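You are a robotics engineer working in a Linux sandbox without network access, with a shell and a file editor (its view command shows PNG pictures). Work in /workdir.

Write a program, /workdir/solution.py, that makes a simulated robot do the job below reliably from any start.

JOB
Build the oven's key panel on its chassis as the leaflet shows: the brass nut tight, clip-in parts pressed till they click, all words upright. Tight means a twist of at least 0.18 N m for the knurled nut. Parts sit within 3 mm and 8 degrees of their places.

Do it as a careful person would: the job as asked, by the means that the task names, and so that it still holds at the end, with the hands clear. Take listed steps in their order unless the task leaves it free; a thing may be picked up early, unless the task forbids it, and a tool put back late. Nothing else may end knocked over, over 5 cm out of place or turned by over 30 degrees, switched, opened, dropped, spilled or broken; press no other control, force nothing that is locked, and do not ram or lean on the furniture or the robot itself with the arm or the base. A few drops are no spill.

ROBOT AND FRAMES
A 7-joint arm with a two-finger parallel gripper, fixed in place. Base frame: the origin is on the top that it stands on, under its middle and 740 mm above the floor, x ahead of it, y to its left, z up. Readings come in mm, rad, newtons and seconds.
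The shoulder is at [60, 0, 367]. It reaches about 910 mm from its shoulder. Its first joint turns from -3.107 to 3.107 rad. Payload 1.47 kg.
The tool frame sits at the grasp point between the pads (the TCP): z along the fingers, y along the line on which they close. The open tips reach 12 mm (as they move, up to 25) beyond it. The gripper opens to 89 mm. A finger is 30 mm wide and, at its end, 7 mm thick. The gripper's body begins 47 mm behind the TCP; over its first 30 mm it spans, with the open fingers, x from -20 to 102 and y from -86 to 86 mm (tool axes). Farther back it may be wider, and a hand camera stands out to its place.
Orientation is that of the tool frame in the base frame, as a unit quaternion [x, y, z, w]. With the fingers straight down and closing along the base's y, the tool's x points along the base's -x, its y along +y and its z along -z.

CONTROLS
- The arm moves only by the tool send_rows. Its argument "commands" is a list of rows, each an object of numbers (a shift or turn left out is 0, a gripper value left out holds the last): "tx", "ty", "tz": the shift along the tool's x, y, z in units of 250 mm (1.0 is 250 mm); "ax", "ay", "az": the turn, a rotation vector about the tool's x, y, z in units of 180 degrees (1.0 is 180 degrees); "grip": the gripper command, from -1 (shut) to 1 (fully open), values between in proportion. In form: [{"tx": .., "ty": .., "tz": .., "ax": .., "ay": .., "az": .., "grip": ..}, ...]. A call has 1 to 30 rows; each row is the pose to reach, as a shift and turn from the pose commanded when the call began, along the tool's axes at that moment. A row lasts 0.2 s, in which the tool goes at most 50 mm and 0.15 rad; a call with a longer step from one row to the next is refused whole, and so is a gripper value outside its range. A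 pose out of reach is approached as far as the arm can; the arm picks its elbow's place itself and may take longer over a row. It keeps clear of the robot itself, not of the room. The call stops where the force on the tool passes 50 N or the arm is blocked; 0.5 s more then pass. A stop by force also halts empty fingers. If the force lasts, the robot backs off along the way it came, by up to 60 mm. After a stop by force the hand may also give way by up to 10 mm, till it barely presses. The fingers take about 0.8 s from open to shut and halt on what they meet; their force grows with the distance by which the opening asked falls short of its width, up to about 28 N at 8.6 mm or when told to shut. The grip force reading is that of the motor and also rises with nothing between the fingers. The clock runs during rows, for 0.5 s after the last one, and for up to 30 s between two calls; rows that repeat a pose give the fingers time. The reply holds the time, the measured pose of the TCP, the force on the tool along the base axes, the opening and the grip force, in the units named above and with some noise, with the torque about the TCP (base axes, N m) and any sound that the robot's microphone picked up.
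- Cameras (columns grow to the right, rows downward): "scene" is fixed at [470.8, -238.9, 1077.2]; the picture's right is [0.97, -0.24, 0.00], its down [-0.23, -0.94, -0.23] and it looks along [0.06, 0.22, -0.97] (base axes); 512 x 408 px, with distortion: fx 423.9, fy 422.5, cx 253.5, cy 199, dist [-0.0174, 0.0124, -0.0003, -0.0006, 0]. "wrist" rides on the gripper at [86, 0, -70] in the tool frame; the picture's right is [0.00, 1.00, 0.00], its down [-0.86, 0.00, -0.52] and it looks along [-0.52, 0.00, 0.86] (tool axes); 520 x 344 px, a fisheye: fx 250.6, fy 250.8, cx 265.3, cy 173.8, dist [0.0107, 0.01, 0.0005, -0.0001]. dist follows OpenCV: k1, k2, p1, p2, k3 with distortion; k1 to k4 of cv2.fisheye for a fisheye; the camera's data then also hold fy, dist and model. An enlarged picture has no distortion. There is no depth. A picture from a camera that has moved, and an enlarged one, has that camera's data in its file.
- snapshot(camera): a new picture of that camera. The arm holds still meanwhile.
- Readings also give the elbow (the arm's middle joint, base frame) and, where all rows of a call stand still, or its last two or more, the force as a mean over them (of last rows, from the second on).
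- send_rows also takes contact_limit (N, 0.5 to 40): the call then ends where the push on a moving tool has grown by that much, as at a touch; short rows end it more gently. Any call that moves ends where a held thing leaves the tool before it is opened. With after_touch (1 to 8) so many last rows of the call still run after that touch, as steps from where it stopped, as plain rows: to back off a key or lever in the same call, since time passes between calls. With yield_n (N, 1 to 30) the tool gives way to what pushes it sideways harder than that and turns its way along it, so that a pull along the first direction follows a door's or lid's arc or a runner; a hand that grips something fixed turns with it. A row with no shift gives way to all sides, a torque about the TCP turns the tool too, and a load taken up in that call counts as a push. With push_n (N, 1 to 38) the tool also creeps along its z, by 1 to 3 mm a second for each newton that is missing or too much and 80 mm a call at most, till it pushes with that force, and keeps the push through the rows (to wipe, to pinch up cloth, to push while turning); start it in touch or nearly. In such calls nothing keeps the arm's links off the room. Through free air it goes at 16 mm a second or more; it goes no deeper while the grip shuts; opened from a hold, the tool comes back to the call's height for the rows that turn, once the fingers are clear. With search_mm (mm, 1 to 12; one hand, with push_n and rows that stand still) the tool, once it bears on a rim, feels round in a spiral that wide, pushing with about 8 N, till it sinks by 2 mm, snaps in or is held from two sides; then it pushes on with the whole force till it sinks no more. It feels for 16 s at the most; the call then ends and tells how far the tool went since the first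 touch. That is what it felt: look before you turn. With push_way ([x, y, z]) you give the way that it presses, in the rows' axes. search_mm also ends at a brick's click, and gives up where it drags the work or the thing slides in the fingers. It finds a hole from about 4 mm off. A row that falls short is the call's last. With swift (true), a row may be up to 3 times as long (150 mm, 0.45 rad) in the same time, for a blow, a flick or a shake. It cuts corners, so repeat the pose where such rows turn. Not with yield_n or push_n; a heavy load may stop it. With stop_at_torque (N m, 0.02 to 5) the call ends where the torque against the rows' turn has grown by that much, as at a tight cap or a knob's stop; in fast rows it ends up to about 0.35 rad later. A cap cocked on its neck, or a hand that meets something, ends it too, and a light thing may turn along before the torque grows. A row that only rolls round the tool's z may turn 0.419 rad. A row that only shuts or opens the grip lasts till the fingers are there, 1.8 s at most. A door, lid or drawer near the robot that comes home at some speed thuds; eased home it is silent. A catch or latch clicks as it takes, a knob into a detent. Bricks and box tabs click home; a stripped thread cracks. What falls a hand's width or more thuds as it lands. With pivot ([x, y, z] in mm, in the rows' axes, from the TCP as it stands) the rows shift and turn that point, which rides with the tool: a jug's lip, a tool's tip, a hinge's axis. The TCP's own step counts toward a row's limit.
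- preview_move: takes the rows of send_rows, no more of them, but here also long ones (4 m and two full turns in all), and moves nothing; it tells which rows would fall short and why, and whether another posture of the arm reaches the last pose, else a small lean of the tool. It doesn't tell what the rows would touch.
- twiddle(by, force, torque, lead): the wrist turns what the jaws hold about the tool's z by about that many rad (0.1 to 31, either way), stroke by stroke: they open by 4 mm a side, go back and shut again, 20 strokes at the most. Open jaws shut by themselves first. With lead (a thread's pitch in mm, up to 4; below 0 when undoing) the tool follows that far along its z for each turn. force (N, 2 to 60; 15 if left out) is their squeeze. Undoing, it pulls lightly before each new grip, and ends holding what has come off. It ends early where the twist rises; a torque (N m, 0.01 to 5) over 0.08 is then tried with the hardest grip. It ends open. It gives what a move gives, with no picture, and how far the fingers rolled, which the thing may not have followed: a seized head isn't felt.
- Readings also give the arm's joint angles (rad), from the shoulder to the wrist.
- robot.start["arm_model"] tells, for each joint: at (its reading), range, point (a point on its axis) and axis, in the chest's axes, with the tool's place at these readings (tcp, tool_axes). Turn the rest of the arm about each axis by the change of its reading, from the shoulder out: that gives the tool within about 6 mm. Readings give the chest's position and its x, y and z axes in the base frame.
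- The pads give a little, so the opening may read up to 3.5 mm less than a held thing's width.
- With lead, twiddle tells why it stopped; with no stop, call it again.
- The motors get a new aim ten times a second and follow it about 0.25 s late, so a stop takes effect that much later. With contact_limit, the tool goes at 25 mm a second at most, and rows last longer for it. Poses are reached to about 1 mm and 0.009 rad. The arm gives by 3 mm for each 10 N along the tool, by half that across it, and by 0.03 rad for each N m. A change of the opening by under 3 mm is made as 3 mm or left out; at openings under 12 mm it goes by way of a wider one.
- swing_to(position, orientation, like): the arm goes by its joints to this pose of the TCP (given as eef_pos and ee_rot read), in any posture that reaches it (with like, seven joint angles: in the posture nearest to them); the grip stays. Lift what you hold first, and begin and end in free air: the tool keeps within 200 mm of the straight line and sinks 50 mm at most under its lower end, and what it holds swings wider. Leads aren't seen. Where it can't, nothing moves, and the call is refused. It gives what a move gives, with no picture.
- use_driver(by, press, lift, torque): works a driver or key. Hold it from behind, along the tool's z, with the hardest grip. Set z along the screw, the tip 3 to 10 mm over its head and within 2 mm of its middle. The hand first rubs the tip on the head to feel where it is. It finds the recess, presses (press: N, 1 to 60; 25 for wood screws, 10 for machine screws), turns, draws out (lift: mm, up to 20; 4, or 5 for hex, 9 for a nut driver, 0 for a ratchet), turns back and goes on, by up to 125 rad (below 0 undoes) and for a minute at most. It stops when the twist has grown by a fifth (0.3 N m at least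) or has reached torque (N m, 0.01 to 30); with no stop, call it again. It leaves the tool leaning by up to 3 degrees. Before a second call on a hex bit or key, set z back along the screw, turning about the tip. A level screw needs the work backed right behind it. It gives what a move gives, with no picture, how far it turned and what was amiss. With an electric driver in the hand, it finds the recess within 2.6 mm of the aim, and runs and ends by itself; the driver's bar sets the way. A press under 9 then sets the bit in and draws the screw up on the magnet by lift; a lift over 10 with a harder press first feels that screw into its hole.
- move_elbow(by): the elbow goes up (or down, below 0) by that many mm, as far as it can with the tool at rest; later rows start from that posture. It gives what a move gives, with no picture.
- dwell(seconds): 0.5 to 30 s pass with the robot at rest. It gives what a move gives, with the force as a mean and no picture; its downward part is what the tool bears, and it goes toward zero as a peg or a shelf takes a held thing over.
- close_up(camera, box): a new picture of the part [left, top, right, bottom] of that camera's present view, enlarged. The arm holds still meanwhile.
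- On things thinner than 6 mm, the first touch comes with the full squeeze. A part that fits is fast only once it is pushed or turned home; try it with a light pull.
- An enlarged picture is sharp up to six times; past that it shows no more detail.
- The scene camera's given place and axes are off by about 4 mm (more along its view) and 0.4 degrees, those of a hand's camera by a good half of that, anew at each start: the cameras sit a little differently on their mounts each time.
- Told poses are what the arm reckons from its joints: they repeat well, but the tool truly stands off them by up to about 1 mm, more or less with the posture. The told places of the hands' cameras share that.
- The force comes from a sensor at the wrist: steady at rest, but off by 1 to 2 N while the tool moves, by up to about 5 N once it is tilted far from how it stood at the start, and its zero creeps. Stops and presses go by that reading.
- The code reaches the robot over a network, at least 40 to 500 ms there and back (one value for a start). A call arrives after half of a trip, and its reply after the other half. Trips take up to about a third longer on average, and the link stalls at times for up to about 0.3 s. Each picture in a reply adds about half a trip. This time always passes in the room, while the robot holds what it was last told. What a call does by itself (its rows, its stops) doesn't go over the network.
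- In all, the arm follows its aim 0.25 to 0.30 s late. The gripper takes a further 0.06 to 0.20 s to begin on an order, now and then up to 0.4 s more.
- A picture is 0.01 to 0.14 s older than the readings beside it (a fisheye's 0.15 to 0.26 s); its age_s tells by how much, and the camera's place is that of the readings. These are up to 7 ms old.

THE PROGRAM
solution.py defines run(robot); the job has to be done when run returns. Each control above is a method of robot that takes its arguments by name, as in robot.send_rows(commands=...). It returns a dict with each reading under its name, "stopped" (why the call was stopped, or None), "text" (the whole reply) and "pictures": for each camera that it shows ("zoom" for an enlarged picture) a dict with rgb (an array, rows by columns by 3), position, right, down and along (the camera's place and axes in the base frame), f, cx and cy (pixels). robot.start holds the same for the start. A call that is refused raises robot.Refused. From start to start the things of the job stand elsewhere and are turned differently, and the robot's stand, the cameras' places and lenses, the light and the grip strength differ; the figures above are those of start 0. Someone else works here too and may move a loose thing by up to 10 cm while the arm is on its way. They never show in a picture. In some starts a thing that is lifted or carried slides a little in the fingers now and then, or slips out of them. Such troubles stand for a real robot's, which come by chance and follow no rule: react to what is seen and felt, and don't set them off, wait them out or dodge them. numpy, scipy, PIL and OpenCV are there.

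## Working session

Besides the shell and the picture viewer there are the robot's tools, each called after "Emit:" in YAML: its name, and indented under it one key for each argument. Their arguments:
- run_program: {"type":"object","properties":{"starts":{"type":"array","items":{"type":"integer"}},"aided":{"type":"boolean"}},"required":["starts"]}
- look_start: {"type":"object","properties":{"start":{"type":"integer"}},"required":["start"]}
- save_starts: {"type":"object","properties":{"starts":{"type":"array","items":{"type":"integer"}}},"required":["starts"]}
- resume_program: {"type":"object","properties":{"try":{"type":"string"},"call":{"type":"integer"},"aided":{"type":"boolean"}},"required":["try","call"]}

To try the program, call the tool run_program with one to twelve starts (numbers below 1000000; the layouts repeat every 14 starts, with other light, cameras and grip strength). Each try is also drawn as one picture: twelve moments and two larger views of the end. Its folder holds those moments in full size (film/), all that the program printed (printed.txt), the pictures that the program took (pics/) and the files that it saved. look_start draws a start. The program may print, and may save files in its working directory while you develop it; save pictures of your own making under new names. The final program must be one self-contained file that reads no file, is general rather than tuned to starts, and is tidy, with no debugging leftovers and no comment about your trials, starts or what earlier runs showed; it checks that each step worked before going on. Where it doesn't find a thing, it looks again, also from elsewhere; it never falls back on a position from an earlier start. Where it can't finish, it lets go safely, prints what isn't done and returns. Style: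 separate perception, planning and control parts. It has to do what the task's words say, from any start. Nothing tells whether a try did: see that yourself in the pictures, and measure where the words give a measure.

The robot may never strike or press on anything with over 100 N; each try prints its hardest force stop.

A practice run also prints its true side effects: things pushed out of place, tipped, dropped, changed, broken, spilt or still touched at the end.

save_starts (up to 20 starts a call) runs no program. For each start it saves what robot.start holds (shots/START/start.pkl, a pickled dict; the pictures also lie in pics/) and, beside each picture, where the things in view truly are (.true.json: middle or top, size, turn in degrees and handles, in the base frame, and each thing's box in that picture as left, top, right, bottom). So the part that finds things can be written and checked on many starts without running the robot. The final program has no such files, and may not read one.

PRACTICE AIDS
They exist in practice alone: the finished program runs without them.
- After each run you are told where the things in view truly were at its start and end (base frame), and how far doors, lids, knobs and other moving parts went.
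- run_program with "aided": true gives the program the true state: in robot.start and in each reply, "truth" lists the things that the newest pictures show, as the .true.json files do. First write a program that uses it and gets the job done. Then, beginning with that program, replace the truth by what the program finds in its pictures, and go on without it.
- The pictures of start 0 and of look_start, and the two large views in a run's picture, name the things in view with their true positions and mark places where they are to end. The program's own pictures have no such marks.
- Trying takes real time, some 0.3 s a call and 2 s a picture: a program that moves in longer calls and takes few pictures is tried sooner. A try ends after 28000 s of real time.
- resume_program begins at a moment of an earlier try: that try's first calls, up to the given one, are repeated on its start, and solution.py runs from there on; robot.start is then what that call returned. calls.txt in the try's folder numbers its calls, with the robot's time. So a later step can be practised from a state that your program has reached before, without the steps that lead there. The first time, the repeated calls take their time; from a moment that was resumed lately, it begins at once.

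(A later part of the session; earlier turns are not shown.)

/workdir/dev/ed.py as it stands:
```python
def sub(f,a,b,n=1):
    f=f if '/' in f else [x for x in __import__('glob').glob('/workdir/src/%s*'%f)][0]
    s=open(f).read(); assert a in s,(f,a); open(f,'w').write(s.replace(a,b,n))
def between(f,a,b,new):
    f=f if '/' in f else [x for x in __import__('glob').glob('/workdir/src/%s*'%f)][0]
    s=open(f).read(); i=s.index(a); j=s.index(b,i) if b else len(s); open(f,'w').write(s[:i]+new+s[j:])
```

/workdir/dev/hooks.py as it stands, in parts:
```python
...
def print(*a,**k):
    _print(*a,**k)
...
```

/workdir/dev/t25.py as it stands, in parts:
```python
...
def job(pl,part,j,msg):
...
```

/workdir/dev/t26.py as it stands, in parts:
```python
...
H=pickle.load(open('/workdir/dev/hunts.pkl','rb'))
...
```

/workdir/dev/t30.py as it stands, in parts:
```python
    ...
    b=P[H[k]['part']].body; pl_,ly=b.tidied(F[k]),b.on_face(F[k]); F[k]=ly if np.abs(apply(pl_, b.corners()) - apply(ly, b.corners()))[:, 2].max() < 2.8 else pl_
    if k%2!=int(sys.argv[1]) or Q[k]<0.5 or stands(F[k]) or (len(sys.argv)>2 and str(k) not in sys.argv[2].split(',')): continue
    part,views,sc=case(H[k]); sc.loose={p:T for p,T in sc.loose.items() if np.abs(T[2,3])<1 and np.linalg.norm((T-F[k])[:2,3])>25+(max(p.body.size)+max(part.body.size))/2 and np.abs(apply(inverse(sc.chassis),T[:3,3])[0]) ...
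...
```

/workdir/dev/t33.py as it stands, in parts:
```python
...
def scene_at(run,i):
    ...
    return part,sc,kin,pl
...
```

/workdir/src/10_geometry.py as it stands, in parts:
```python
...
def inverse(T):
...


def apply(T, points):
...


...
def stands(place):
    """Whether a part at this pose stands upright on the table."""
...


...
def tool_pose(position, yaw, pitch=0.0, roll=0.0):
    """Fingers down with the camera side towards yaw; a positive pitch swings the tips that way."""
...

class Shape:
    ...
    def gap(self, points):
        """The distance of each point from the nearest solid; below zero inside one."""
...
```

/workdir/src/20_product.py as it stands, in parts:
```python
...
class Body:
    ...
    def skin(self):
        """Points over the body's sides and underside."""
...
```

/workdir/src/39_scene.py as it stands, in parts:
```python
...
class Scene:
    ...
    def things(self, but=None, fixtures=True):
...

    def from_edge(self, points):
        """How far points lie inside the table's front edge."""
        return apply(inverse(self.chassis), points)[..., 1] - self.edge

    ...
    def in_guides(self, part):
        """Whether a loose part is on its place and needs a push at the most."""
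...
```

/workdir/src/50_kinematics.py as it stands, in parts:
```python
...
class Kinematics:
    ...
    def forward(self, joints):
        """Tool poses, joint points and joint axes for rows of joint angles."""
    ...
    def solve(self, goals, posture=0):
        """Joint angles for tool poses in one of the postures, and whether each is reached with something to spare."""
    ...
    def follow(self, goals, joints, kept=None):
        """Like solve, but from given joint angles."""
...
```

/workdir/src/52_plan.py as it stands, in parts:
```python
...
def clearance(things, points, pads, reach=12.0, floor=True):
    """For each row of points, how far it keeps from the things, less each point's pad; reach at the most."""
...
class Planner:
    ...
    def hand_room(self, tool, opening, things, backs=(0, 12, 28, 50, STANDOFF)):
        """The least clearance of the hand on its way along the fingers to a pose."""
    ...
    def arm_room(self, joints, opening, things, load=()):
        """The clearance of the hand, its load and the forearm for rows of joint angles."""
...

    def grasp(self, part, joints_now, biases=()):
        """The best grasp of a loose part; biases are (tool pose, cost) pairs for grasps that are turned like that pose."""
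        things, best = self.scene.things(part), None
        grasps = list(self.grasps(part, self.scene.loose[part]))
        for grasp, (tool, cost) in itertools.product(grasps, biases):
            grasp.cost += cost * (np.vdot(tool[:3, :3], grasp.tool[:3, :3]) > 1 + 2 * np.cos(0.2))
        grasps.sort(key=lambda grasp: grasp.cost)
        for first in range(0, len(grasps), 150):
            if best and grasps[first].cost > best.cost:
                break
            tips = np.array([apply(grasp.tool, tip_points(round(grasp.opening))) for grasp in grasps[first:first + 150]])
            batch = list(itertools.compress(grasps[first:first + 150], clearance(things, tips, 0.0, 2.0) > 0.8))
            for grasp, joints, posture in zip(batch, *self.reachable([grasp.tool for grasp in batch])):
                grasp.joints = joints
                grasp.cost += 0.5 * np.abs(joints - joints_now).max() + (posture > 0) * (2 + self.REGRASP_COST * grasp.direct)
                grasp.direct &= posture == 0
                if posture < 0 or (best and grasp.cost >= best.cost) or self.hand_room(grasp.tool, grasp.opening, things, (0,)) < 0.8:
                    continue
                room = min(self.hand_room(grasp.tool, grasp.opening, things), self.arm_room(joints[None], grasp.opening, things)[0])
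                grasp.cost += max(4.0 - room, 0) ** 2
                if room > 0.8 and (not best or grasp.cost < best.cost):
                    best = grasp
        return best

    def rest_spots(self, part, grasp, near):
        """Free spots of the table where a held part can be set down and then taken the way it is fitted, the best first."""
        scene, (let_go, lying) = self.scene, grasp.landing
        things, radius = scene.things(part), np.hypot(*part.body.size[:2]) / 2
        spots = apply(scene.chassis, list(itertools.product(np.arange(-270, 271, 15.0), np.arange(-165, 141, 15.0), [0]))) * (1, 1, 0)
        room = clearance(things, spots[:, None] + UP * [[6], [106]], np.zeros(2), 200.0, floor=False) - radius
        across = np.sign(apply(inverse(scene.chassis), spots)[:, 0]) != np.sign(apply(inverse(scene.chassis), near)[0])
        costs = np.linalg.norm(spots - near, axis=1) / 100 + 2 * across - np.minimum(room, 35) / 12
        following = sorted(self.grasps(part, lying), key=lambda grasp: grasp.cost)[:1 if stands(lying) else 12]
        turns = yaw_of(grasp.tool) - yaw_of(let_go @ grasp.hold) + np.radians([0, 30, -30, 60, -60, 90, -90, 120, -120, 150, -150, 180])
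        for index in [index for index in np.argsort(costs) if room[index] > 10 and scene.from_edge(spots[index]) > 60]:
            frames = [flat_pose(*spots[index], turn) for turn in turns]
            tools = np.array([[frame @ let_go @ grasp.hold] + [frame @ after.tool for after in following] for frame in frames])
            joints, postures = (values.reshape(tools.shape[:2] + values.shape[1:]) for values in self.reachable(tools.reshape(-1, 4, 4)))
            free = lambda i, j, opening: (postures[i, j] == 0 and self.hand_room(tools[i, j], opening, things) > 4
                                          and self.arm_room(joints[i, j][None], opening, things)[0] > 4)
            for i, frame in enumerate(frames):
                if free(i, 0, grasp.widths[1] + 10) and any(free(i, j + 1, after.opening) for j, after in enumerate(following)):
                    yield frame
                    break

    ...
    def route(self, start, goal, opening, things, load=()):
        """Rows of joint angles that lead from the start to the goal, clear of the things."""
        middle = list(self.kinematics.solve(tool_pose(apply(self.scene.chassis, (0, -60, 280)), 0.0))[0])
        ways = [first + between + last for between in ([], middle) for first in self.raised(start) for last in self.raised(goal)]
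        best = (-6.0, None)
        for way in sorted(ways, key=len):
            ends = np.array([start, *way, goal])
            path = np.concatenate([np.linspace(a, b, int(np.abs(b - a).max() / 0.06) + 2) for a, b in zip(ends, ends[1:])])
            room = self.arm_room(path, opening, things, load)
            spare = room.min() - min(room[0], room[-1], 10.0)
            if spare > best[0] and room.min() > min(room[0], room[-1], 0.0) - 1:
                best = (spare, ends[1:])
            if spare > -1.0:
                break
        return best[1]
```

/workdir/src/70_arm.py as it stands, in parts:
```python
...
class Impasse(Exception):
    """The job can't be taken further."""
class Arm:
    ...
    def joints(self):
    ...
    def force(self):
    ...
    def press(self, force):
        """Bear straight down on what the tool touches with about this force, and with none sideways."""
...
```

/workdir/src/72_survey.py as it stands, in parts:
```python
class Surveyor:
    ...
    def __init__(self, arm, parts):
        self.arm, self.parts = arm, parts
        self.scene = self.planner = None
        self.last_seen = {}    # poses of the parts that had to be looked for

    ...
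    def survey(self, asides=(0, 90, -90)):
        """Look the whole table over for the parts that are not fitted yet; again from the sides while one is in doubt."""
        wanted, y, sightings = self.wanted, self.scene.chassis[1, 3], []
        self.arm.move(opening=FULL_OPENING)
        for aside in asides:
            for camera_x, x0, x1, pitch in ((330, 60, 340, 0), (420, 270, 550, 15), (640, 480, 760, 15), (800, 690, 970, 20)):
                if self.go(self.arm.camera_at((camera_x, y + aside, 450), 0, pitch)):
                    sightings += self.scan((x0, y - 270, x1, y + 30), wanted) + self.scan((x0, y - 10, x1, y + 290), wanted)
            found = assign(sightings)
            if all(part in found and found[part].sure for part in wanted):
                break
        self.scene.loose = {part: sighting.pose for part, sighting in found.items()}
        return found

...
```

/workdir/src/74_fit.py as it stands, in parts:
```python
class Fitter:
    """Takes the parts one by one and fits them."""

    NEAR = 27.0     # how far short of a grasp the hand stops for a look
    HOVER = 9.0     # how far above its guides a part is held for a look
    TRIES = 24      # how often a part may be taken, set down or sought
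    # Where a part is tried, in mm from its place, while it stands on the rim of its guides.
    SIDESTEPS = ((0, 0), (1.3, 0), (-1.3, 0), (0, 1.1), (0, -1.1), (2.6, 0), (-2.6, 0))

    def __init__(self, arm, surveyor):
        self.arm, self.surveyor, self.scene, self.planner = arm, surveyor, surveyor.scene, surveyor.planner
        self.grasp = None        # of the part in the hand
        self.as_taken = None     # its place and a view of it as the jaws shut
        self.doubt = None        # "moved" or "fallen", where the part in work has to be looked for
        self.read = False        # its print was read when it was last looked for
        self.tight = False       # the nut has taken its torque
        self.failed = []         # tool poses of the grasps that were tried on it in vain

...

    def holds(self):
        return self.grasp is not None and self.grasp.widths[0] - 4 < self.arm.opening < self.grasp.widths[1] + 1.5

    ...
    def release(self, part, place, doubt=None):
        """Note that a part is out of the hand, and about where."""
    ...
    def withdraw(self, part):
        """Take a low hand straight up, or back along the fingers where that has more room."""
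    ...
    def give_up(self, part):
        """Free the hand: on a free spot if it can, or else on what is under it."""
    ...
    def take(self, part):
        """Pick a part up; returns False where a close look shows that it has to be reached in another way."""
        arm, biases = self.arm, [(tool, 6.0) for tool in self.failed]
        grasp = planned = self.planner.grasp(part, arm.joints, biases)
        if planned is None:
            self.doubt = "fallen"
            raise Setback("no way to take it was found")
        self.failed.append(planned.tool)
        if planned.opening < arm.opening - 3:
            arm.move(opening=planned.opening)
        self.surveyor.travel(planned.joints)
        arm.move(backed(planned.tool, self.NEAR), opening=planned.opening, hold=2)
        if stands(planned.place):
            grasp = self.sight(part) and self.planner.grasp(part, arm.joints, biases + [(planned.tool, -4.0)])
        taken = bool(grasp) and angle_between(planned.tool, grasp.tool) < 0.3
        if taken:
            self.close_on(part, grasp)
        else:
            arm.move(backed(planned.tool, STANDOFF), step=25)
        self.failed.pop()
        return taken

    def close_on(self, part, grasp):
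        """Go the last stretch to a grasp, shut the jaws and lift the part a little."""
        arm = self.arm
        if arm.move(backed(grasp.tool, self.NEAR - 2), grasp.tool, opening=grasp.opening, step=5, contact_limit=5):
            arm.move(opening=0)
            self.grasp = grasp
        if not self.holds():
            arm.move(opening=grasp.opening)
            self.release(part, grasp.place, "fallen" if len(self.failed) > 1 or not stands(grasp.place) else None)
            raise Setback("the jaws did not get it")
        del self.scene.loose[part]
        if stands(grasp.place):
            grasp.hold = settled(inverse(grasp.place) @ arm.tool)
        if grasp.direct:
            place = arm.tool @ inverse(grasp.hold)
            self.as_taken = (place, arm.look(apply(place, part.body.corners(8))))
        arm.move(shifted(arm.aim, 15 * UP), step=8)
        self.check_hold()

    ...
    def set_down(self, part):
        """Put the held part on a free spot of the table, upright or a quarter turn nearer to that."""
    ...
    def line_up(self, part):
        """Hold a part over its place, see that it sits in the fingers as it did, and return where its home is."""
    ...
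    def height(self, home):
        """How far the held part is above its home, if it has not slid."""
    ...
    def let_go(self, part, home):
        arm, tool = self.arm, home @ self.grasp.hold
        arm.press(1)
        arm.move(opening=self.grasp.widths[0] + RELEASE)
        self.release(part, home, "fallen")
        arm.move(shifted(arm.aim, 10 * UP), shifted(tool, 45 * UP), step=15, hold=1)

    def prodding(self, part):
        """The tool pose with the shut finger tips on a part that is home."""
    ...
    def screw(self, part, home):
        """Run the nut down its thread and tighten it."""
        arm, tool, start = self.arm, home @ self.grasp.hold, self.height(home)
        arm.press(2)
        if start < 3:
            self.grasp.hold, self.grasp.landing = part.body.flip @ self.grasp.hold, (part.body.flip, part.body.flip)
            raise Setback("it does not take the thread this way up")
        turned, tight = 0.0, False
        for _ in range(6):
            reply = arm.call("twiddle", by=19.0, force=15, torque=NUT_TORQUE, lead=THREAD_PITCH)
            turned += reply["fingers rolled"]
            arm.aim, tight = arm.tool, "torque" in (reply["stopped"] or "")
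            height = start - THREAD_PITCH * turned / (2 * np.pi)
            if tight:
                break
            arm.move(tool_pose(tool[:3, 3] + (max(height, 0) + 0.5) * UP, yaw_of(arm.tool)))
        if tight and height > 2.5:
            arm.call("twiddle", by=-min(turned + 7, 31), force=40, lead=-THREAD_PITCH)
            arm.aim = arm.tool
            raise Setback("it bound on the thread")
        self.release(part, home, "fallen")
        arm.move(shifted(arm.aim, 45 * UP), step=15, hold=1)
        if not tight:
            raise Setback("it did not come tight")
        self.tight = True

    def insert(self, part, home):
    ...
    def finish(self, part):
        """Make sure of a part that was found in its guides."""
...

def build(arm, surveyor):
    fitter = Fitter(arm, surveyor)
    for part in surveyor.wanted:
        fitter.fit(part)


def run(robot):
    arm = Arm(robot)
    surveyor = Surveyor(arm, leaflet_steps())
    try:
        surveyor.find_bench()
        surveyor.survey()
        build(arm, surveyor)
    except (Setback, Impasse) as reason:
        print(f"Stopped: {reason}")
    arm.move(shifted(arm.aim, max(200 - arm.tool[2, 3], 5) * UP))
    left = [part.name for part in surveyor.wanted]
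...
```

View /workdir/v/a.png

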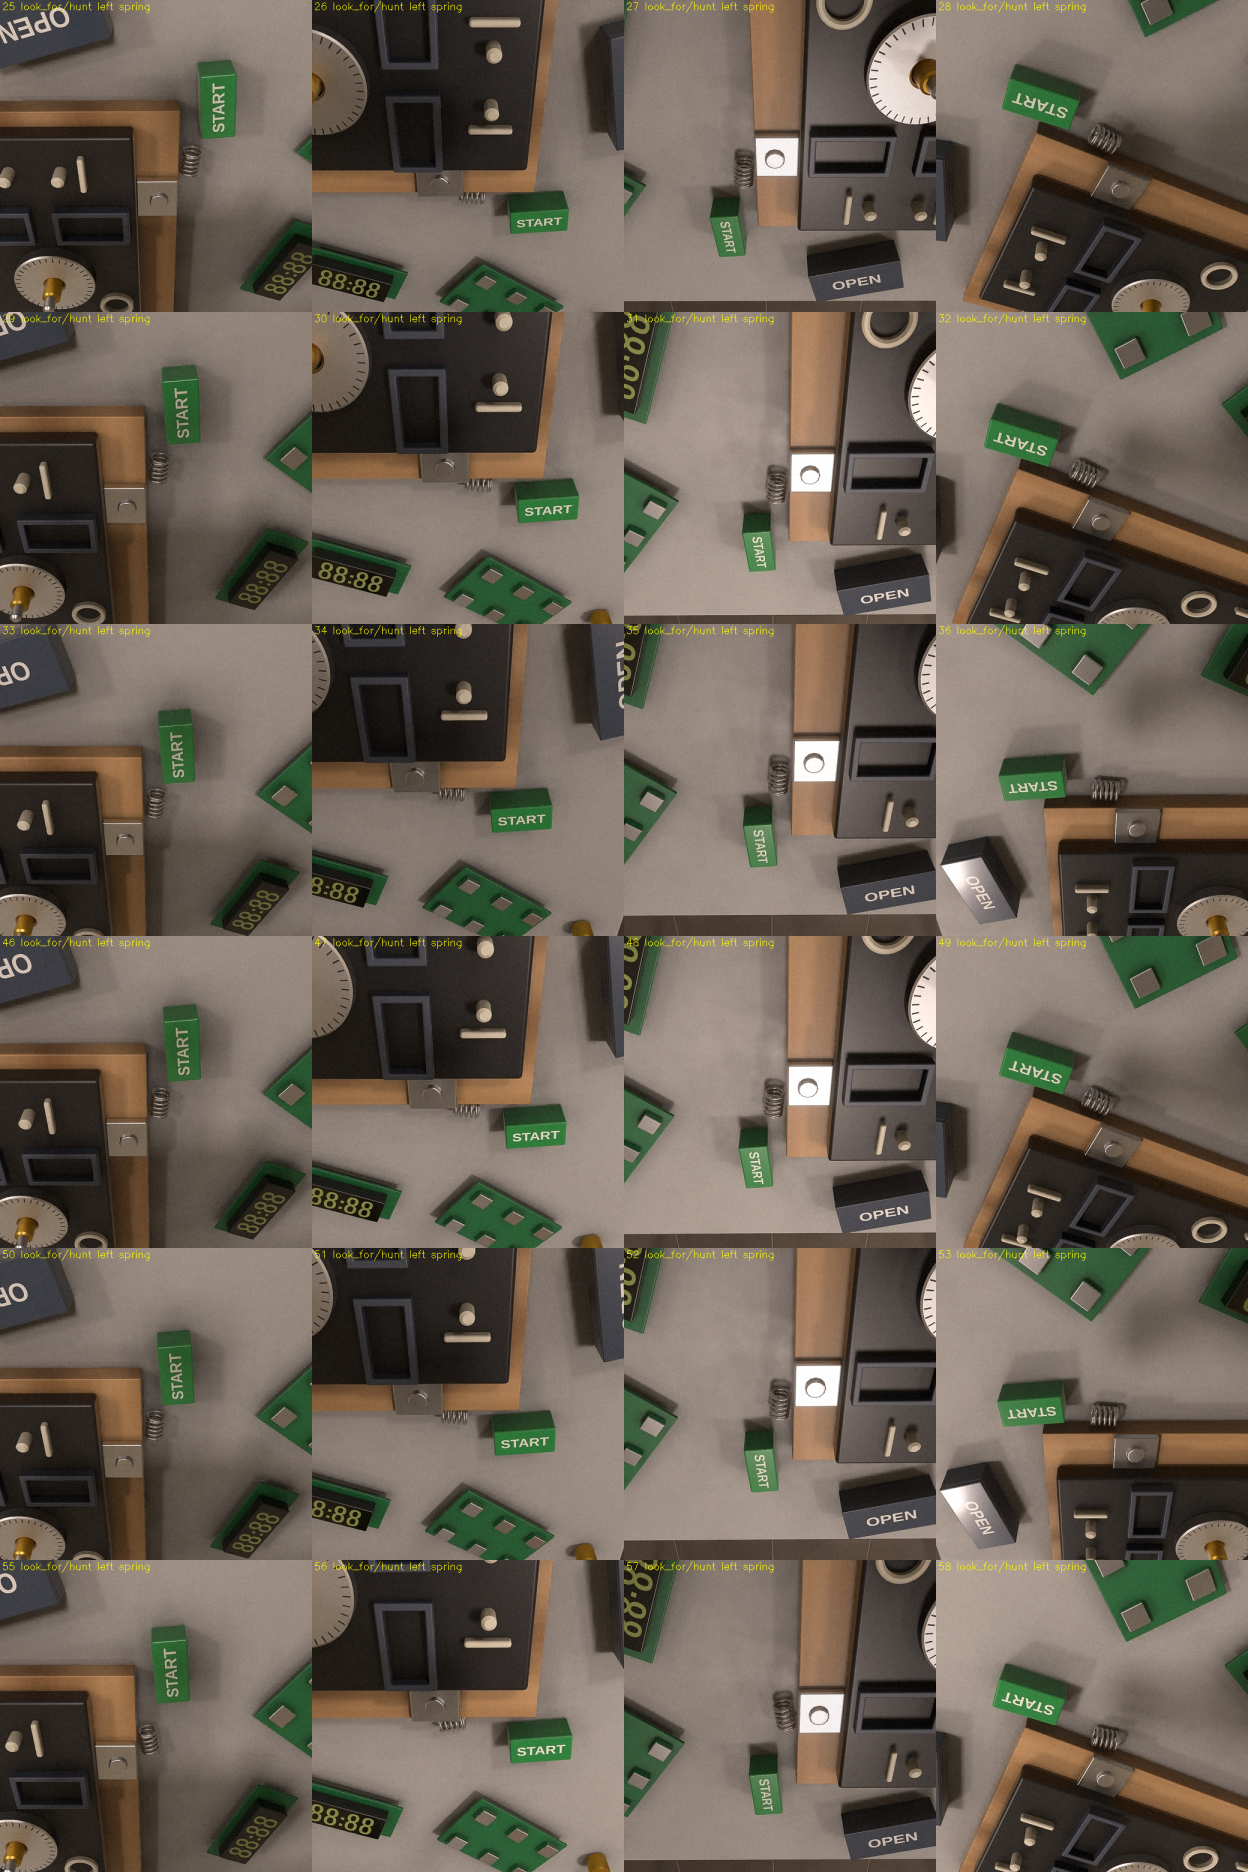

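```bash
cd /workdir && cp -r src /tmp/src_022 && python3 - <<'E'
exec(open('dev/ed.py').read())
# A: nut
sub('74','''        arm, tool, start = self.arm, home @ self.grasp.hold, self.height(home)
        arm.press(2)
''','''        arm, tool = self.arm, home @ self.grasp.hold
        for _ in range(3):
            if arm.force[2] < 3.5:
                arm.press(7)
        start = self.height(home)
        arm.press(2)
''')
# B: rest spots and wrist
sub('52','''        costs = np.linalg.norm(spots - near, axis=1) / 100 + 2 * across - np.minimum(room, 35) / 12
''','''        awkward = np.maximum(np.abs(np.linalg.norm(spots - self.kinematics.points[0] * (1, 1, 0), axis=1) - 480) - 130, 0)
        costs = np.linalg.norm(spots - near, axis=1) / 100 + 2 * across - np.minimum(room, 35) / 12 + awkward / 20
''')
sub('52','''            free = lambda i, j, opening: (postures[i, j] == 0 and self.hand_room(tools[i, j], opening, things) > 4
''','''            free = lambda i, j, opening: (postures[i, j] == 0 and abs(joints[i, j, 4]) < 1.0
                                          and self.hand_room(tools[i, j], opening, things) > 4
''')
sub('52','''                grasp.cost += 0.5 * np.abs(joints - joints_now).max() + (posture > 0) * (2 + self.REGRASP_COST * grasp.direct)
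''','''                grasp.cost += 0.5 * np.abs(joints - joints_now).max() + 2 * np.clip(abs(joints[4]) - 0.8, 0, 1)
                grasp.cost += (posture > 0) * (1 + self.REGRASP_COST * grasp.direct)
''')
# C: dips
sub('52','''            spare = room.min() - min(room[0], room[-1], 10.0)
''','''            heights = self.kinematics.forward(path)[0][:, 2, 3]
            sag = min(heights[0], heights[-1], 150.0) - heights.min()
            spare = room.min() - min(room[0], room[-1], 10.0) - max(sag - 8, 0) / 8
''')
E
cat >> dev/t33.py <<'E'
    n=min((p for p in sc.loose if p is not part),key=lambda p:np.linalg.norm((sc.loose[p]-sc.loose[part])[:2,3])); del sc.loose[n]
    msg=[]; job(pl,part,kin.solve(tool_pose((500,0,250),0))[0][0],msg); print(' '.join(msg))
E
OMP_NUM_THREADS=1 python3 dev/t33.py
```

```text
3522
tips ok 654 2.0
reach 608
[-0.3 -0.1 -0.1 -0.1 -0.1] [-0.3 -0.1 -0.1 -0.1 -0.1]
{'START key': array([ -87.4, -144.1,  -24.3]), 'left spring': array([ -75.8, -100.3,  -18.7])}
| I c29.8 p-0 1.5s spot 1.4s p-2 8 rows 29mm top 41 q2 0.0 q4 -0.1 0.0s | I c12.7 p0 1.4s spot 0.3s p62 second NO PATH 2.6s | D c0.5 p0 0.1s 17 rows 107mm top 45 q2 0.0 q4 -0.0 0.1s
86382
tips ok 245 2.0
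reach 245
[0.1 0.1 0.1 0.2 0.2] [0.1 0.1 0.1 0.2 0.2]
{'OPEN key': array([-92. , -90.1, -24.1]), 'right spring': array([-59.1, -65.6, -11.4])}
NO GRASP
```

```bash
cd /workdir && python3 - <<'E'
exec(open('dev/ed.py').read())
between('74','''        self.doubt = None        # "moved"''','''    def holds(self):''','''        self.doubt = None        # "moved", "fallen" or "blocked", where the part has to be looked into
        self.read = False        # its print was read when it was last looked for
        self.tight = False       # the nut has taken its torque
        self.failed = []         # tool poses of the grasps that were tried on it in vain
        self.spare = 0.8         # the least room that the fingers must have round it

    def persist(self, part, step, tries):
        """Repeat a step, starting over after a setback, till it says that it is done; returns whether it did."""
        for _ in range(tries):
            try:
                if step(part):
                    return True
            except Setback as setback:
                print(f"{part.name}: {setback}")
                if self.grasp and not self.holds():
                    self.release(part, self.arm.tool @ inverse(self.grasp.hold), "fallen")
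                self.withdraw(part)
        if self.holds():
            self.give_up(part)
        return False

    def fit(self, part):
        if not self.persist(part, self.advance, self.TRIES):
            raise Impasse(f"the {part.name} could not be fitted")

    def advance(self, part):
        """Do the next thing that a part needs; returns whether it is fitted."""
        if self.grasp:
            self.set_down(part)
        elif self.doubt == "blocked":
            self.make_room(part)
        elif self.doubt or part not in self.scene.loose:
            self.look_for(part)
        elif self.scene.in_guides(part) and (part.joint != "thread" or self.tight):
            self.finish(part)
        elif self.take(part) and self.grasp.direct:
            self.insert(part, self.line_up(part))
        return part in self.scene.fitted

    def put_aside(self, part):
        """Do the next thing that takes a part to a free spot; returns whether it is there."""
        if self.doubt:
            self.look_for(part)
        elif self.grasp or self.take(part):
            self.set_down(part)
            return True
        return False

    def look_for(self, part):
        self.read, self.doubt = self.surveyor.look_for(part, self.doubt != "moved" and self.doubt is not None), None

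    def make_room(self, part):
        """Where a part can't be got at: see what stands round it now and move that aside, or do with less room."""
        scene, place = self.scene, self.scene.loose[part]
        self.surveyor.survey()
        scene.loose[part], self.doubt = place, "fallen"
        for other in scene.neighbours(part, 35):
            if Fitter(self.arm, self.surveyor).persist(other, Fitter.put_aside, 4):
                return
        self.spare = max(self.spare - 0.65, -0.5)

''')
sub('74','''                if step(part):''','''                if step(self, part):''')
sub('74','''self.persist(part, self.advance, self.TRIES)''','''self.persist(part, Fitter.advance, self.TRIES)''')
sub('74','''self.doubt != "moved" and self.doubt is not None''','''self.doubt in ("fallen", "blocked")''')
sub('74','''    """Takes the parts one by one and fits them."""''','''    """Takes one part to its place."""''')
sub('74','''        grasp = planned = self.planner.grasp(part, arm.joints, biases)
        if planned is None:
            self.doubt = "fallen"''','''        grasp = planned = self.planner.grasp(part, arm.joints, biases, self.spare)
        if planned is None:
            self.doubt = "blocked"''')
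sub('74','''biases + [(planned.tool, -4.0)])''','''biases + [(planned.tool, -4.0)], self.spare)''')
sub('74','''            self.release(part, grasp.place, "fallen" if len(self.failed) > 1 or not stands(grasp.place) else None)
''','''            doubts = ("blocked", None if stands(grasp.place) else "fallen", "fallen")
            self.release(part, grasp.place, doubts[len(self.failed) % 3])
''')
between('74','def build(','def run(','')
sub('74','''        build(arm, surveyor)
''','''        for part in surveyor.wanted:
            Fitter(arm, surveyor).fit(part)
''')
sub('52','def grasp(self, part, joints_now, biases=()):','def grasp(self, part, joints_now, biases=(), spare=0.8):')
sub('52','clearance(things, tips, 0.0, 2.0) > 0.8','clearance(things, tips, 0.0, 2.0) > spare')
sub('52','things, (0,)) < 0.8:','things, (0,)) < spare:')
sub('52','if room > 0.8 and (not best','if room > spare and (not best')
sub('39','''    def from_edge(''','''    def neighbours(self, part, within):
        """The loose parts that stand near a loose part, the nearest first."""
        points = apply(self.loose[part], part.body.skin())
        gaps = {other: other.body.solid.gap(apply(inverse(place), points)).min()
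                for other, place in self.loose.items() if other is not part}
        return sorted((other for other in gaps if gaps[other] < within), key=gaps.get)

    def from_edge(''')
sub('72','''        self.scene.loose = {part: sighting.pose''','''        self.last_seen.update(self.scene.loose)
        self.scene.loose = {part: sighting.pose''')
sub('72','# poses of the parts that had to be looked for','# poses of the parts before they were looked for anew')
E
cat > dev/t34.py <<'E'
exec(open('/workdir/dev/t33.py').read().split("if __name__=='__main__':\n  for run,i")[0])
part,sc,kin,pl=scene_at('022_start45',50); j=kin.solve(tool_pose((500,0,250),0))[0][0]
print([p.name for p in sc.neighbours(part,35)])
for s in (0.15,-0.5):
    t=time.time(); g=pl.grasp(part,j,(),s); print(s,g and g.cost,time.time()-t)
part,sc,kin,pl=scene_at('022_start50',28); print([p.name for p in sc.neighbours(part,35)]); del sc.loose[sc.neighbours(part,35)[0]]
_t=kin.trace
def tr(path,j):
    r=_t(path,j); print('trace',r is not None,len(path),j.round(1), None if r is None else pl.arm_room(r,11,sc.things(part)).round(0)); return r
kin.trace=tr
msg=[]; job(pl,part,j,msg); print(msg)
E
OMP_NUM_THREADS=1 python3 dev/t34.py | cut -c1-220
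```

```text
['OPEN key']
0.15 24.592364643424446 10.59911060333252
-0.5 24.592364643424446 13.274269819259644
['START key']
trace True 8 [-0.1  0.5  0.   2.5  0.   0.2  0. ] [11. 12. 12. 12. 12. 12. 12. 12.]
trace True 8 [-0.1  0.5  0.   2.5  0.   0.2  0. ] [11. 12. 12. 12. 12. 12. 12. 12.]
trace False 32 [-0.1  0.4  0.   2.5  0.   0.2  1.1] None
trace False 40 [-0.1  0.4  0.   2.5  0.   0.2  1.1] None
trace False 34 [-0.1  0.4  0.   2.5  0.   0.2  1.1] None
trace False 42 [-0.1  0.4  0.   2.5  0.   0.2  1.1] None
trace False 35 [-0.1  0.4  0.   2.5  0.   0.2  1.1] None
trace False 43 [-0.1  0.4  0.   2.5  0.   0.2  1.1] None
trace False 37 [-0.1  0.4  0.   2.5  0.   0.2  1.1] None
trace False 45 [-0.1  0.4  0.   2.5  0.   0.2  1.1] None
trace False 32 [-0.1  0.4  0.   2.5  0.   0.2  1.1] None
trace False 40 [-0.1  0.4  0.   2.5  0.   0.2  1.1] None
trace False 36 [-0.1  0.4  0.   2.5  0.   0.2  1.1] None
trace False 44 [-0.1  0.4  0.   2.5  0.   0.2  1.1] None
trace False 34 [-0.1  0.4  0.   2.5  0.   0.2  1.1] None
trace False 42 [-0.1  0.4  0.   2.5  0.   0.2  1.1] None
trace False 36 [-0.1  0.4  0.   2.5  0.   0.2  1.1] None
trace False 44 [-0.1  0.4  0.   2.5  0.   0.2  1.1] None
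trace False 33 [-0.1  0.4  0.   2.5  0.   0.2  1.1] None
trace False 41 [-0.1  0.4  0.   2.5  0.   0.2  1.1] None
trace False 37 [-0.1  0.4  0.   2.5  0.   0.2  1.1] None
trace False 45 [-0.1  0.4  0.   2.5  0.   0.2  1.1] None
trace False 38 [-0.1  0.4  0.   2.5  0.   0.2  1.1] None
trace False 46 [-0.1  0.4  0.   2.5  0.   0.2  1.1] None
trace False 43 [-0.1  0.4  0.   2.5  0.   0.2  1.1] None
trace False 51 [-0.1  0.4  0.   2.5  0.   0.2  1.1] None
trace False 32 [-0.1  0.2 -0.   2.5  0.   0.4  1.1] None
trace False 40 [-0.1  0.2 -0.   2.5  0.   0.4  1.1] None
trace False 34 [-0.1  0.2 -0.   2.5  0.   0.4  1.1] None
trace False 42 [-0.1  0.2 -0.   2.5  0.   0.4  1.1] None
trace False 35 [-0.1  0.2 -0.   2.5  0.   0.4  1.1] None
trace False 43 [-0.1  0.2 -0.   2.5  0.   0.4  1.1] None
trace False 37 [-0.1  0.2 -0.   2.5  0.   0.4  1.1] None
trace False 45 [-0.1  0.2 -0.   2.5  0.   0.4  1.1] None
trace False 32 [-0.1  0.2 -0.   2.5  0.   0.4  1.1] None
trace False 40 [-0.1  0.2 -0.   2.5  0.   0.4  1.1] None
trace False 36 [-0.1  0.2 -0.   2.5  0.   0.4  1.1] None
trace False 44 [-0.1  0.2 -0.   2.5  0.   0.4  1.1] None
trace False 34 [-0.1  0.2 -0.   2.5  0.   0.4  1.1] None
trace False 42 [-0.1  0.2 -0.   2.5  0.   0.4  1.1] None
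trace False 36 [-0.1  0.2 -0.   2.5  0.   0.4  1.1] None
trace False 44 [-0.1  0.2 -0.   2.5  0.   0.4  1.1] None
trace False 33 [-0.1  0.2 -0.   2.5  0.   0.4  1.1] None
trace False 41 [-0.1  0.2 -0.   2.5  0.   0.4  1.1] None
trace False 37 [-0.1  0.2 -0.   2.5  0.   0.4  1.1] None
trace False 45 [-0.1  0.2 -0.   2.5  0.   0.4  1.1] None
trace False 38 [-0.1  0.2 -0.   2.5  0.   0.4  1.1] None
trace False 46 [-0.1  0.2 -0.   2.5  0.   0.4  1.1] None
trace False 43 [-0.1  0.2 -0.   2.5  0.   0.4  1.1] None
trace False 51 [-0.1  0.2 -0.   2.5  0.   0.4  1.1] None
trace True 17 [-0.2  0.4  0.   2.5  0.   0.2 -1.8] [12. 12. 12. 12. 12. 12. 12. 12. 12. 12. 12. 12. 12. 12. 12. 12. 12.]
trace True 17 [-0.2  0.4  0.   2.5  0.   0.2 -1.8] [12. 12. 12. 12. 12. 12. 12. 12. 12. 12. 12. 12. 12. 12. 12. 12. 12.]
['| I c29.8 p-0 1.5s', 'spot 1.4s p-2', '8 rows 29mm top 41 q2 0.0 q4 -0.1 0.0s', '| I c12.7 p0 1.4s', 'spot 0.3s p62', 'second', 'NO PATH 2.6s', '| D c0.5 p0 0.1s', '17 rows 107mm top 45 q2 0.0 q4 -0.0 0.1s']
```

```bash
cd /workdir && cat > dev/t34.py <<'E'
exec(open('/workdir/dev/t33.py').read().split("if __name__=='__main__':\n  for run,i")[0])
np.set_printoptions(precision=2)
part,sc,kin,pl=scene_at('022_start50',28); del sc.loose[sc.neighbours(part,35)[0]]
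j=kin.solve(tool_pose((500,0,250),0))[0][0]; print(kin.limits)
_t=kin.trace; N=[0]
def tr(path,j):
    r=_t(path,j)
    if r is None and N[0]<2:
        N[0]+=1; q=j
        for k,goal in enumerate(path):
            a,w=kin.follow(goal[None],(q*(1,1,.8,1,1,1,1))[None],2); b,v=kin.follow(goal[None],q[None]); print(k,goal[:3,3].round(),goal[:3,2],a[0],w,b[0],v)
            if w[0] and np.abs(a[0]-q).max()<0.6: q=a[0]
            elif v[0] and np.abs(b[0]-q).max()<0.6: q=b[0]
            else: break
    return r
kin.trace=tr
msg=[]; job(pl,part,j,msg); print(msg)
E
OMP_NUM_THREADS=1 python3 dev/t34.py | cut -c1-220
```

```text
[[-3.05  3.05]
 [-2.02  2.06]
 [-3.05  3.05]
 [-0.05  3.16]
 [-3.05  3.05]
 [-1.66  3.11]
 [-3.05  3.05]]
0 [449. -37.  56.] [-0.  0. -1.] [-0.09  0.39  0.    2.52  0.    0.23  1.08] [ True] [-0.09  0.39  0.    2.52  0.    0.23  1.08] [ True]
1 [449. -37.  57.] [ 0.02 -0.03 -1.  ] [-0.1   0.38  0.    2.53 -0.16  0.21  1.13] [ True] [-0.04  0.38 -0.05  2.53 -0.08  0.2   1.07] [ True]
2 [449. -37.  58.] [ 0.04 -0.06 -1.  ] [-0.12  0.38  0.    2.54 -0.34  0.18  1.2 ] [ True] [-0.05  0.38 -0.06  2.55 -0.24  0.17  1.12] [ True]
3 [449. -36.  58.] [ 0.07 -0.09 -0.99] [-0.14  0.38  0.    2.55 -0.56  0.15  1.3 ] [ True] [-0.05  0.38 -0.07  2.56 -0.43  0.13  1.2 ] [ True]
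4 [449. -36.  59.] [ 0.11 -0.11 -0.99] [-0.17  0.38  0.    2.55 -0.8   0.13  1.42] [ True] [-0.07  0.38 -0.09  2.56 -0.67  0.1   1.32] [ True]
5 [449. -36.  59.] [ 0.15 -0.12 -0.98] [-0.2   0.39  0.    2.53 -1.07  0.11  1.56] [ True] [-0.08  0.38 -0.11  2.55 -0.95  0.07  1.47] [ True]
6 [448. -37.  60.] [ 0.19 -0.13 -0.97] [-0.23  0.39  0.    2.51 -1.34  0.09  1.72] [ True] [-0.11  0.39 -0.12  2.52 -1.27  0.05  1.67] [ True]
7 [448. -37.  60.] [ 0.23 -0.13 -0.96] [-0.24  0.4   0.    2.48 -1.63  0.07  1.9 ] [ True] [-0.16  0.4  -0.08  2.48 -1.62  0.05  1.9 ] [ True]
8 [447. -37.  60.] [ 0.28 -0.13 -0.95] [-0.24  0.41  0.    2.45 -1.93  0.06  2.11] [ True] [-0.25  0.41  0.01  2.45 -1.93  0.06  2.1 ] [ True]
9 [446. -37.  61.] [ 0.32 -0.11 -0.94] [-0.22  0.42  0.    2.41 -2.27  0.05  2.37] [ True] [-0.33  0.42  0.09  2.43 -2.2   0.08  2.27] [ True]
10 [446. -38.  61.] [ 0.37 -0.09 -0.93] [-0.17  0.42  0.    2.38 -2.65  0.05  2.71] [ True] [-0.35  0.42  0.14  2.41 -2.48  0.09  2.47] [ True]
11 [445. -39.  61.] [ 0.41 -0.06 -0.91] [-0.12  0.41  0.    2.39 -3.01  0.08  3.03] [False] [-0.31  0.42  0.14  2.4  -2.81  0.1   2.75] [ True]
12 [444. -40.  61.] [ 0.45 -0.02 -0.89] [-0.24  0.4   0.11  2.42 -3.14  0.14  3.04] [False] [-0.43  0.41  0.25  2.43 -2.97  0.15  2.8 ] [ True]
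13 [443. -41.  61.] [ 0.48  0.02 -0.88] [-0.35  0.39  0.2   2.46 -3.28  0.19  3.07] [False] [-0.55  0.42  0.36  2.45 -3.13  0.19  2.84] [False]
0 [449. -37.  56.] [-0.  0. -1.] [-0.09  0.39  0.    2.52  0.    0.23  1.08] [ True] [-0.09  0.39  0.    2.52  0.    0.23  1.08] [ True]
1 [447. -37.  57.] [ 0.01 -0.03 -1.  ] [-0.1   0.38  0.    2.53 -0.13  0.22  1.3 ] [ True] [-0.01  0.38 -0.07  2.53 -0.01  0.22  1.21] [ True]
2 [446. -38.  57.] [ 0.01 -0.06 -1.  ] [-0.11  0.38  0.    2.53 -0.27  0.22  1.53] [ True] [-0.01  0.38 -0.08  2.54 -0.14  0.21  1.44] [ True]
3 [445. -38.  58.] [ 0.01 -0.09 -1.  ] [-0.11  0.38  0.    2.53 -0.39  0.23  1.75] [ True] [-0.02  0.38 -0.07  2.53 -0.28  0.22  1.67] [ True]
4 [444. -38.  58.] [-0.   -0.12 -0.99] [-0.11  0.38  0.    2.52 -0.48  0.26  1.94] [ True] [-0.04  0.38 -0.06  2.52 -0.4   0.25  1.88] [ True]
5 [444. -38.  59.] [-0.02 -0.15 -0.99] [-0.1   0.38  0.    2.5  -0.53  0.3   2.1 ] [ True] [-0.05  0.38 -0.05  2.51 -0.48  0.29  2.06] [ True]
6 [443. -38.  59.] [-0.04 -0.18 -0.98] [-0.08  0.38  0.    2.48 -0.55  0.35  2.23] [ True] [-0.05  0.38 -0.03  2.49 -0.52  0.34  2.21] [ True]
7 [443. -38.  59.] [-0.07 -0.2  -0.98] [-0.06  0.39  0.    2.46 -0.55  0.4   2.34] [ True] [-0.04  0.39 -0.02  2.46 -0.53  0.39  2.33] [ True]
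8 [442. -38.  60.] [-0.1  -0.22 -0.97] [-0.05  0.4   0.    2.44 -0.53  0.45  2.44] [ True] [-0.03  0.4  -0.01  2.44 -0.52  0.45  2.44] [ True]
9 [442. -38.  60.] [-0.13 -0.23 -0.96] [-0.03  0.41  0.    2.41 -0.51  0.51  2.53] [ True] [-0.02  0.41 -0.01  2.41 -0.5   0.51  2.52] [ True]
10 [442. -38.  60.] [-0.17 -0.24 -0.96] [-0.02  0.43  0.    2.37 -0.47  0.57  2.6 ] [ True] [-0.01  0.43 -0.    2.37 -0.47  0.57  2.6 ] [ True]
11 [442. -38.  60.] [-0.22 -0.24 -0.95] [-0.01  0.45  0.    2.33 -0.43  0.63  2.67] [ True] [-0.    0.45 -0.    2.33 -0.43  0.63  2.67] [ True]
12 [443. -38.  61.] [-0.26 -0.24 -0.94] [-0.    0.47  0.    2.29 -0.39  0.69  2.73] [ True] [ 0.    0.47 -0.    2.29 -0.38  0.69  2.73] [ True]
13 [443. -39.  61.] [-0.3  -0.23 -0.92] [-0.    0.49  0.    2.25 -0.34  0.75  2.79] [ True] [ 0.    0.49 -0.    2.25 -0.34  0.75  2.79] [ True]
14 [444. -39.  61.] [-0.35 -0.21 -0.91] [-0.    0.51  0.    2.2  -0.3   0.81  2.84] [ True] [-0.    0.51 -0.    2.2  -0.29  0.81  2.84] [ True]
15 [444. -39.  61.] [-0.39 -0.19 -0.9 ] [-0.01  0.54  0.    2.15 -0.25  0.87  2.89] [ True] [-0.01  0.54 -0.    2.15 -0.25  0.87  2.89] [ True]
16 [445. -40.  61.] [-0.44 -0.15 -0.89] [-0.02  0.57  0.    2.11 -0.2   0.93  2.94] [ True] [-0.02  0.57 -0.    2.11 -0.2   0.93  2.94] [ True]
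17 [445. -41.  61.] [-0.48 -0.11 -0.87] [-0.04  0.6   0.    2.06 -0.16  0.99  2.99] [False] [-0.03  0.6  -0.01  2.06 -0.15  0.99  2.99] [False]
['| I c29.8 p-0 1.5s', 'spot 1.4s p-2', '8 rows 29mm top 41 q2 0.0 q4 -0.1 0.0s', '| I c12.7 p0 1.4s', 'spot 0.3s p62', 'second', 'NO PATH 2.5s', '| D c0.5 p0 0.1s', '17 rows 107mm top 45 q2 0.0 q4 -0.0 0.1s']
```

```bash
cd /workdir && ls /tmp/found?.pkl /tmp/h?.txt; nproc; python3 - <<'E'
exec(open('dev/ed.py').read())
sub('52','''abs(joints[i, j, 4]) < 1.0
''','''abs(joints[i, j, 4]) < 1.0 and abs(joints[i, j, 6]) < 2.4
''')
E
export OMP_NUM_THREADS=1; (timeout 560 python3 dev/t30.py 0 > /tmp/r0.txt 2>&1 &  timeout 560 python3 dev/t30.py 1 > /tmp/r1.txt 2>&1; wait); cat /tmp/r0.txt /tmp/r1.txt | wc -l; grep -hE "NO |second|LOOP|Error" /tmp/r0.txt /tmp/r1.txt | cut -c1-250
```

```text
/tmp/found0.pkl
/tmp/found1.pkl
/tmp/h0.txt
/tmp/h1.txt
2
11
KeyError: 130
KeyError: 129
```

```bash
cd /workdir && sed -i "s/or Q\[k\]<0.5/or Q.get(k,0.6)<0.5/" dev/t30.py && export OMP_NUM_THREADS=1; (timeout 560 python3 dev/t30.py 0 > /tmp/r0.txt 2>&1 &  timeout 560 python3 dev/t30.py 1 > /tmp/r1.txt 2>&1; wait); cat /tmp/r0.txt /tmp/r1.txt | wc -l; grep -hE "NO |second|LOOP|Error" /tmp/r0.txt /tmp/r1.txt | cut -c1-250; head -5 /tmp/r0.txt | cut -c1-200
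```

```text
53
#134 knurled nut z 18 tilt 44 NO GRASP
#138 knurled nut z 18 tilt 43 NO GRASP
#140 knurled nut z 18 tilt 69 NO GRASP
#146 timer knob z 40 tilt 89 | I c11.2 p-0 5.0s spot 1.6s p58 second NO PATH 4.3s | D c0.5 p-0 0.1s 0.1s
#154 knurled nut z 13 tilt 90 | I c9.6 p0 1.6s NO SPOT
#164 knurled nut z 20 tilt 48 NO GRASP
#170 knurled nut z 18 tilt 40 NO GRASP
#192 knurled nut z 18 tilt 45 NO GRASP
#194 knurled nut z 19 tilt 50 NO GRASP
#196 knurled nut z 18 tilt 45 NO GRASP
#198 knurled nut z 20 tilt 48 NO GRASP
#145 timer knob z 40 tilt 74 | I c9.4 p-10 7.5s spot 2.0s p62 second NO PATH 5.4s | D c0.5 p0 0.2s 0.1s
#153 knurled nut z 36 tilt 91 | I c15.4 p50 2.9s spot 0.1s p-10 second NO PATH 1.7s | D c0.2 p0 0.1s 0.1s
#155 knurled nut z 13 tilt 90 | I c9.5 p0 1.6s NO SPOT
#161 knurled nut z 20 tilt 45 NO GRASP
#163 knurled nut z 19 tilt 47 NO GRASP
#165 knurled nut z 21 tilt 49 NO GRASP
#169 knurled nut z 36 tilt 91 | I c19.4 p45 3.3s spot 0.1s p-14 second NO PATH 1.6s | D c0.3 p0 0.1s 0.1s
#171 knurled nut z 19 tilt 48 NO GRASP
#193 knurled nut z 19 tilt 49 NO GRASP
#195 knurled nut z 19 tilt 48 NO GRASP
#197 knurled nut z 20 tilt 45 NO GRASP
#201 knurled nut z 23 tilt 90 | I c28.0 p-0 3.7s spot 1.6s p-2 0.1s | I c7.6 p-10 1.5s spot 3.4s p62 second NO PATH 4.9s | D c0.5 p0 0.1s 0.1s
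#203 knurled nut z 20 tilt 39 NO GRASP
#130 knurled nut z 13 tilt 90 | I c8.4 p-15 1.6s spot 0.5s p58 0.1s | D c0.4 p-0 0.1s 0.1s
#132 knurled nut z 32 tilt 86 | I c10.3 p-0 2.5s spot 0.4s p62 0.1s | D c0.5 p-0 0.1s 0.1s
#134 knurled nut z 18 tilt 44 NO GRASP
#136 knurled nut z 17 tilt 89 | I c19.2 p-15 2.0s spot 0.7s p62 1.7s | D c0.3 p-0 0.1s 0.1s
#138 knurled nut z 18 tilt 43 NO GRASP
```

```bash
cd /workdir && cat dev/t26.py | head -40; cat dev/t31.py
```

```text
exec(open('/workdir/dev/t18.py').read().split("if __name__")[0])
import time,re
cv2.setNumThreads(1)
parts=leaflet_steps(); P={p.name:p for p in parts}
H=pickle.load(open('/workdir/dev/hunts.pkl','rb'))
def case(h):
    e=h['es'][-1]; views=[View(dict(x['pic'],rgb=cv2.imdecode(x['pic']['png'],1)),x['corr'],[(finger_shape(x['o']),x['tool'])]) for x in h['es']]
    sc=Scene(e['chassis'],e['table'],-224.0,list(zip([ROBOT_STAND]+[s[0] for s in SHEETS],e['fix'])),{P[k]:T for k,T in e['loose'].items()},[P[k] for k in e['fitted']])
    return P[h['part']],views,sc
def verdict(h,part,s):
    t=h['truth']; c=apply(s.pose,part.body.centre); tilt=np.degrees(np.arccos(np.clip(s.pose[2,2],-1,1)))
    if t is None or np.linalg.norm((t['centre']-h['point'])[:2])>h['reach']+10: return 'absent',0,tilt
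    err=np.linalg.norm(c-t['centre']); dt=abs(tilt-t['tilt'])
    if part.body.either_end: dt=min(dt,abs(180-tilt-t['tilt']))
    return ('ok' if err<2.6 and dt<9 else 'BAD'),err,tilt
if __name__=='__main__':
  out={}
  for k,h in enumerate(H):
    if k%2!=int(sys.argv[1]) or (len(sys.argv)>2 and not re.search(sys.argv[2],'#%d %s %s'%(k,h['run'],h['part']))): continue
    part,views,sc=case(h); t0=time.time(); s=find_fallen(part,views,h['point'],h['reach'],sc); v,err,tilt=verdict(h,part,s); t=h['truth']
    print('#%d'%k,h['run'],h['part'],v,'q %.2f'%s.quality,'err %.1f tilt %.0f'%(err,tilt),'true',t and (t['tilt'],t['centre'][2]),'%.0fs'%(time.time()-t0),flush=True)
    out[k]=s.pose; pickle.dump(out,open('/tmp/found%s.pkl'%sys.argv[1],'wb'))
exec(open('/workdir/dev/t18.py').read().split("if __name__")[0])
ims=[]
for spec in sys.argv[3:]:
    run,name,sel=spec.split(':'); L=pickle.load(open('/workdir/runs/%s/log.pkl'%run,'rb')); part={p.name:p for p in leaflet_steps()}[name]
    hs=[i for i,e in enumerate(L) if 'hunt' in e and e['hunt']['part']==name]
    for k in map(int,sel.split(',')):
        i=hs[k]; h=L[i]['hunt']
        for x in L[i+1-h['n']:i+1][:4]:
            v=View(dict(x['pic'],rgb=cv2.imdecode(x['pic']['png'],1)),x['corr'],[(finger_shape(x['o']),x['tool'])]); t=tr(x,name)
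            im=draw(v,edges_in_sight(part.body.shape,h['pose'],v)[0],inverse(v.pose)@h['pose'])
            cv2.putText(im,'%s %s q%.2f %s'%(run[-2:],name,h['q'],t and (t['tilt'],t['centre'][2])),(3,16),0,0.55,(0,255,255),1); ims.append(im)
mont(ims,'v/a.png',int(sys.argv[1]),float(sys.argv[2]))
```

```bash
cd /workdir && cat > /tmp/q.py <<'E'
exec(open('/workdir/dev/t26.py').read().split("if __name__=='__main__':\n  out")[0])
for k in (134,138,140,154,155,164,170,192,145,146,153,169,201):
    h=H[k]; t=h['truth']; e=h['es'][-1]
    print(k,h['run'],h['part'],'point',h['point'].round(),'true',t and (t['tilt'],t['centre']), 'q then %.2f'%e['hunt']['q'])
E
python3 /tmp/q.py
```

```text
134 021_start44 knurled nut point [510. -14.  18.] true (0, [1628.0, 507.0, -735.0]) q then 0.20
138 021_start44 knurled nut point [501. -21.  18.] true (0, [1628.0, 507.0, -735.0]) q then 0.21
140 021_start44 knurled nut point [501. 149.  18.] true (0, [1628.0, 507.0, -735.0]) q then 0.21
154 021_start46 knurled nut point [779. 198.  18.] true (90, [777.0, 197.0, 13.0]) q then 0.62
155 021_start46 knurled nut point [768. 152.  18.] true (90, [770.0, 149.0, 13.0]) q then 0.76
164 021_start46 knurled nut point [442. -50.  18.] true (180, [500.0, -27.0, 37.0]) q then 0.16
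170 021_start46 knurled nut point [501.  98.  18.] true (180, [500.0, -27.0, 37.0]) q then 0.28
192 021_start54 knurled nut point [600.  73.  18.] true (180, [500.0, 73.0, 37.0]) q then 0.23
145 021_start45 timer knob point [449.  73.  18.] true (180, [624.0, 7.0, 11.0]) q then 0.32
146 021_start45 timer knob point [481.  61.  18.] true (180, [624.0, 7.0, 11.0]) q then 0.23
153 021_start46 knurled nut point [558.  23.  18.] true (90, [777.0, 197.0, 13.0]) q then -0.03
169 021_start46 knurled nut point [556.  25.  18.] true (180, [500.0, -27.0, 37.0]) q then 0.05
201 021_start54 knurled nut point [442.  -2.  18.] true (180, [500.0, 73.0, 37.0]) q then 0.16
```

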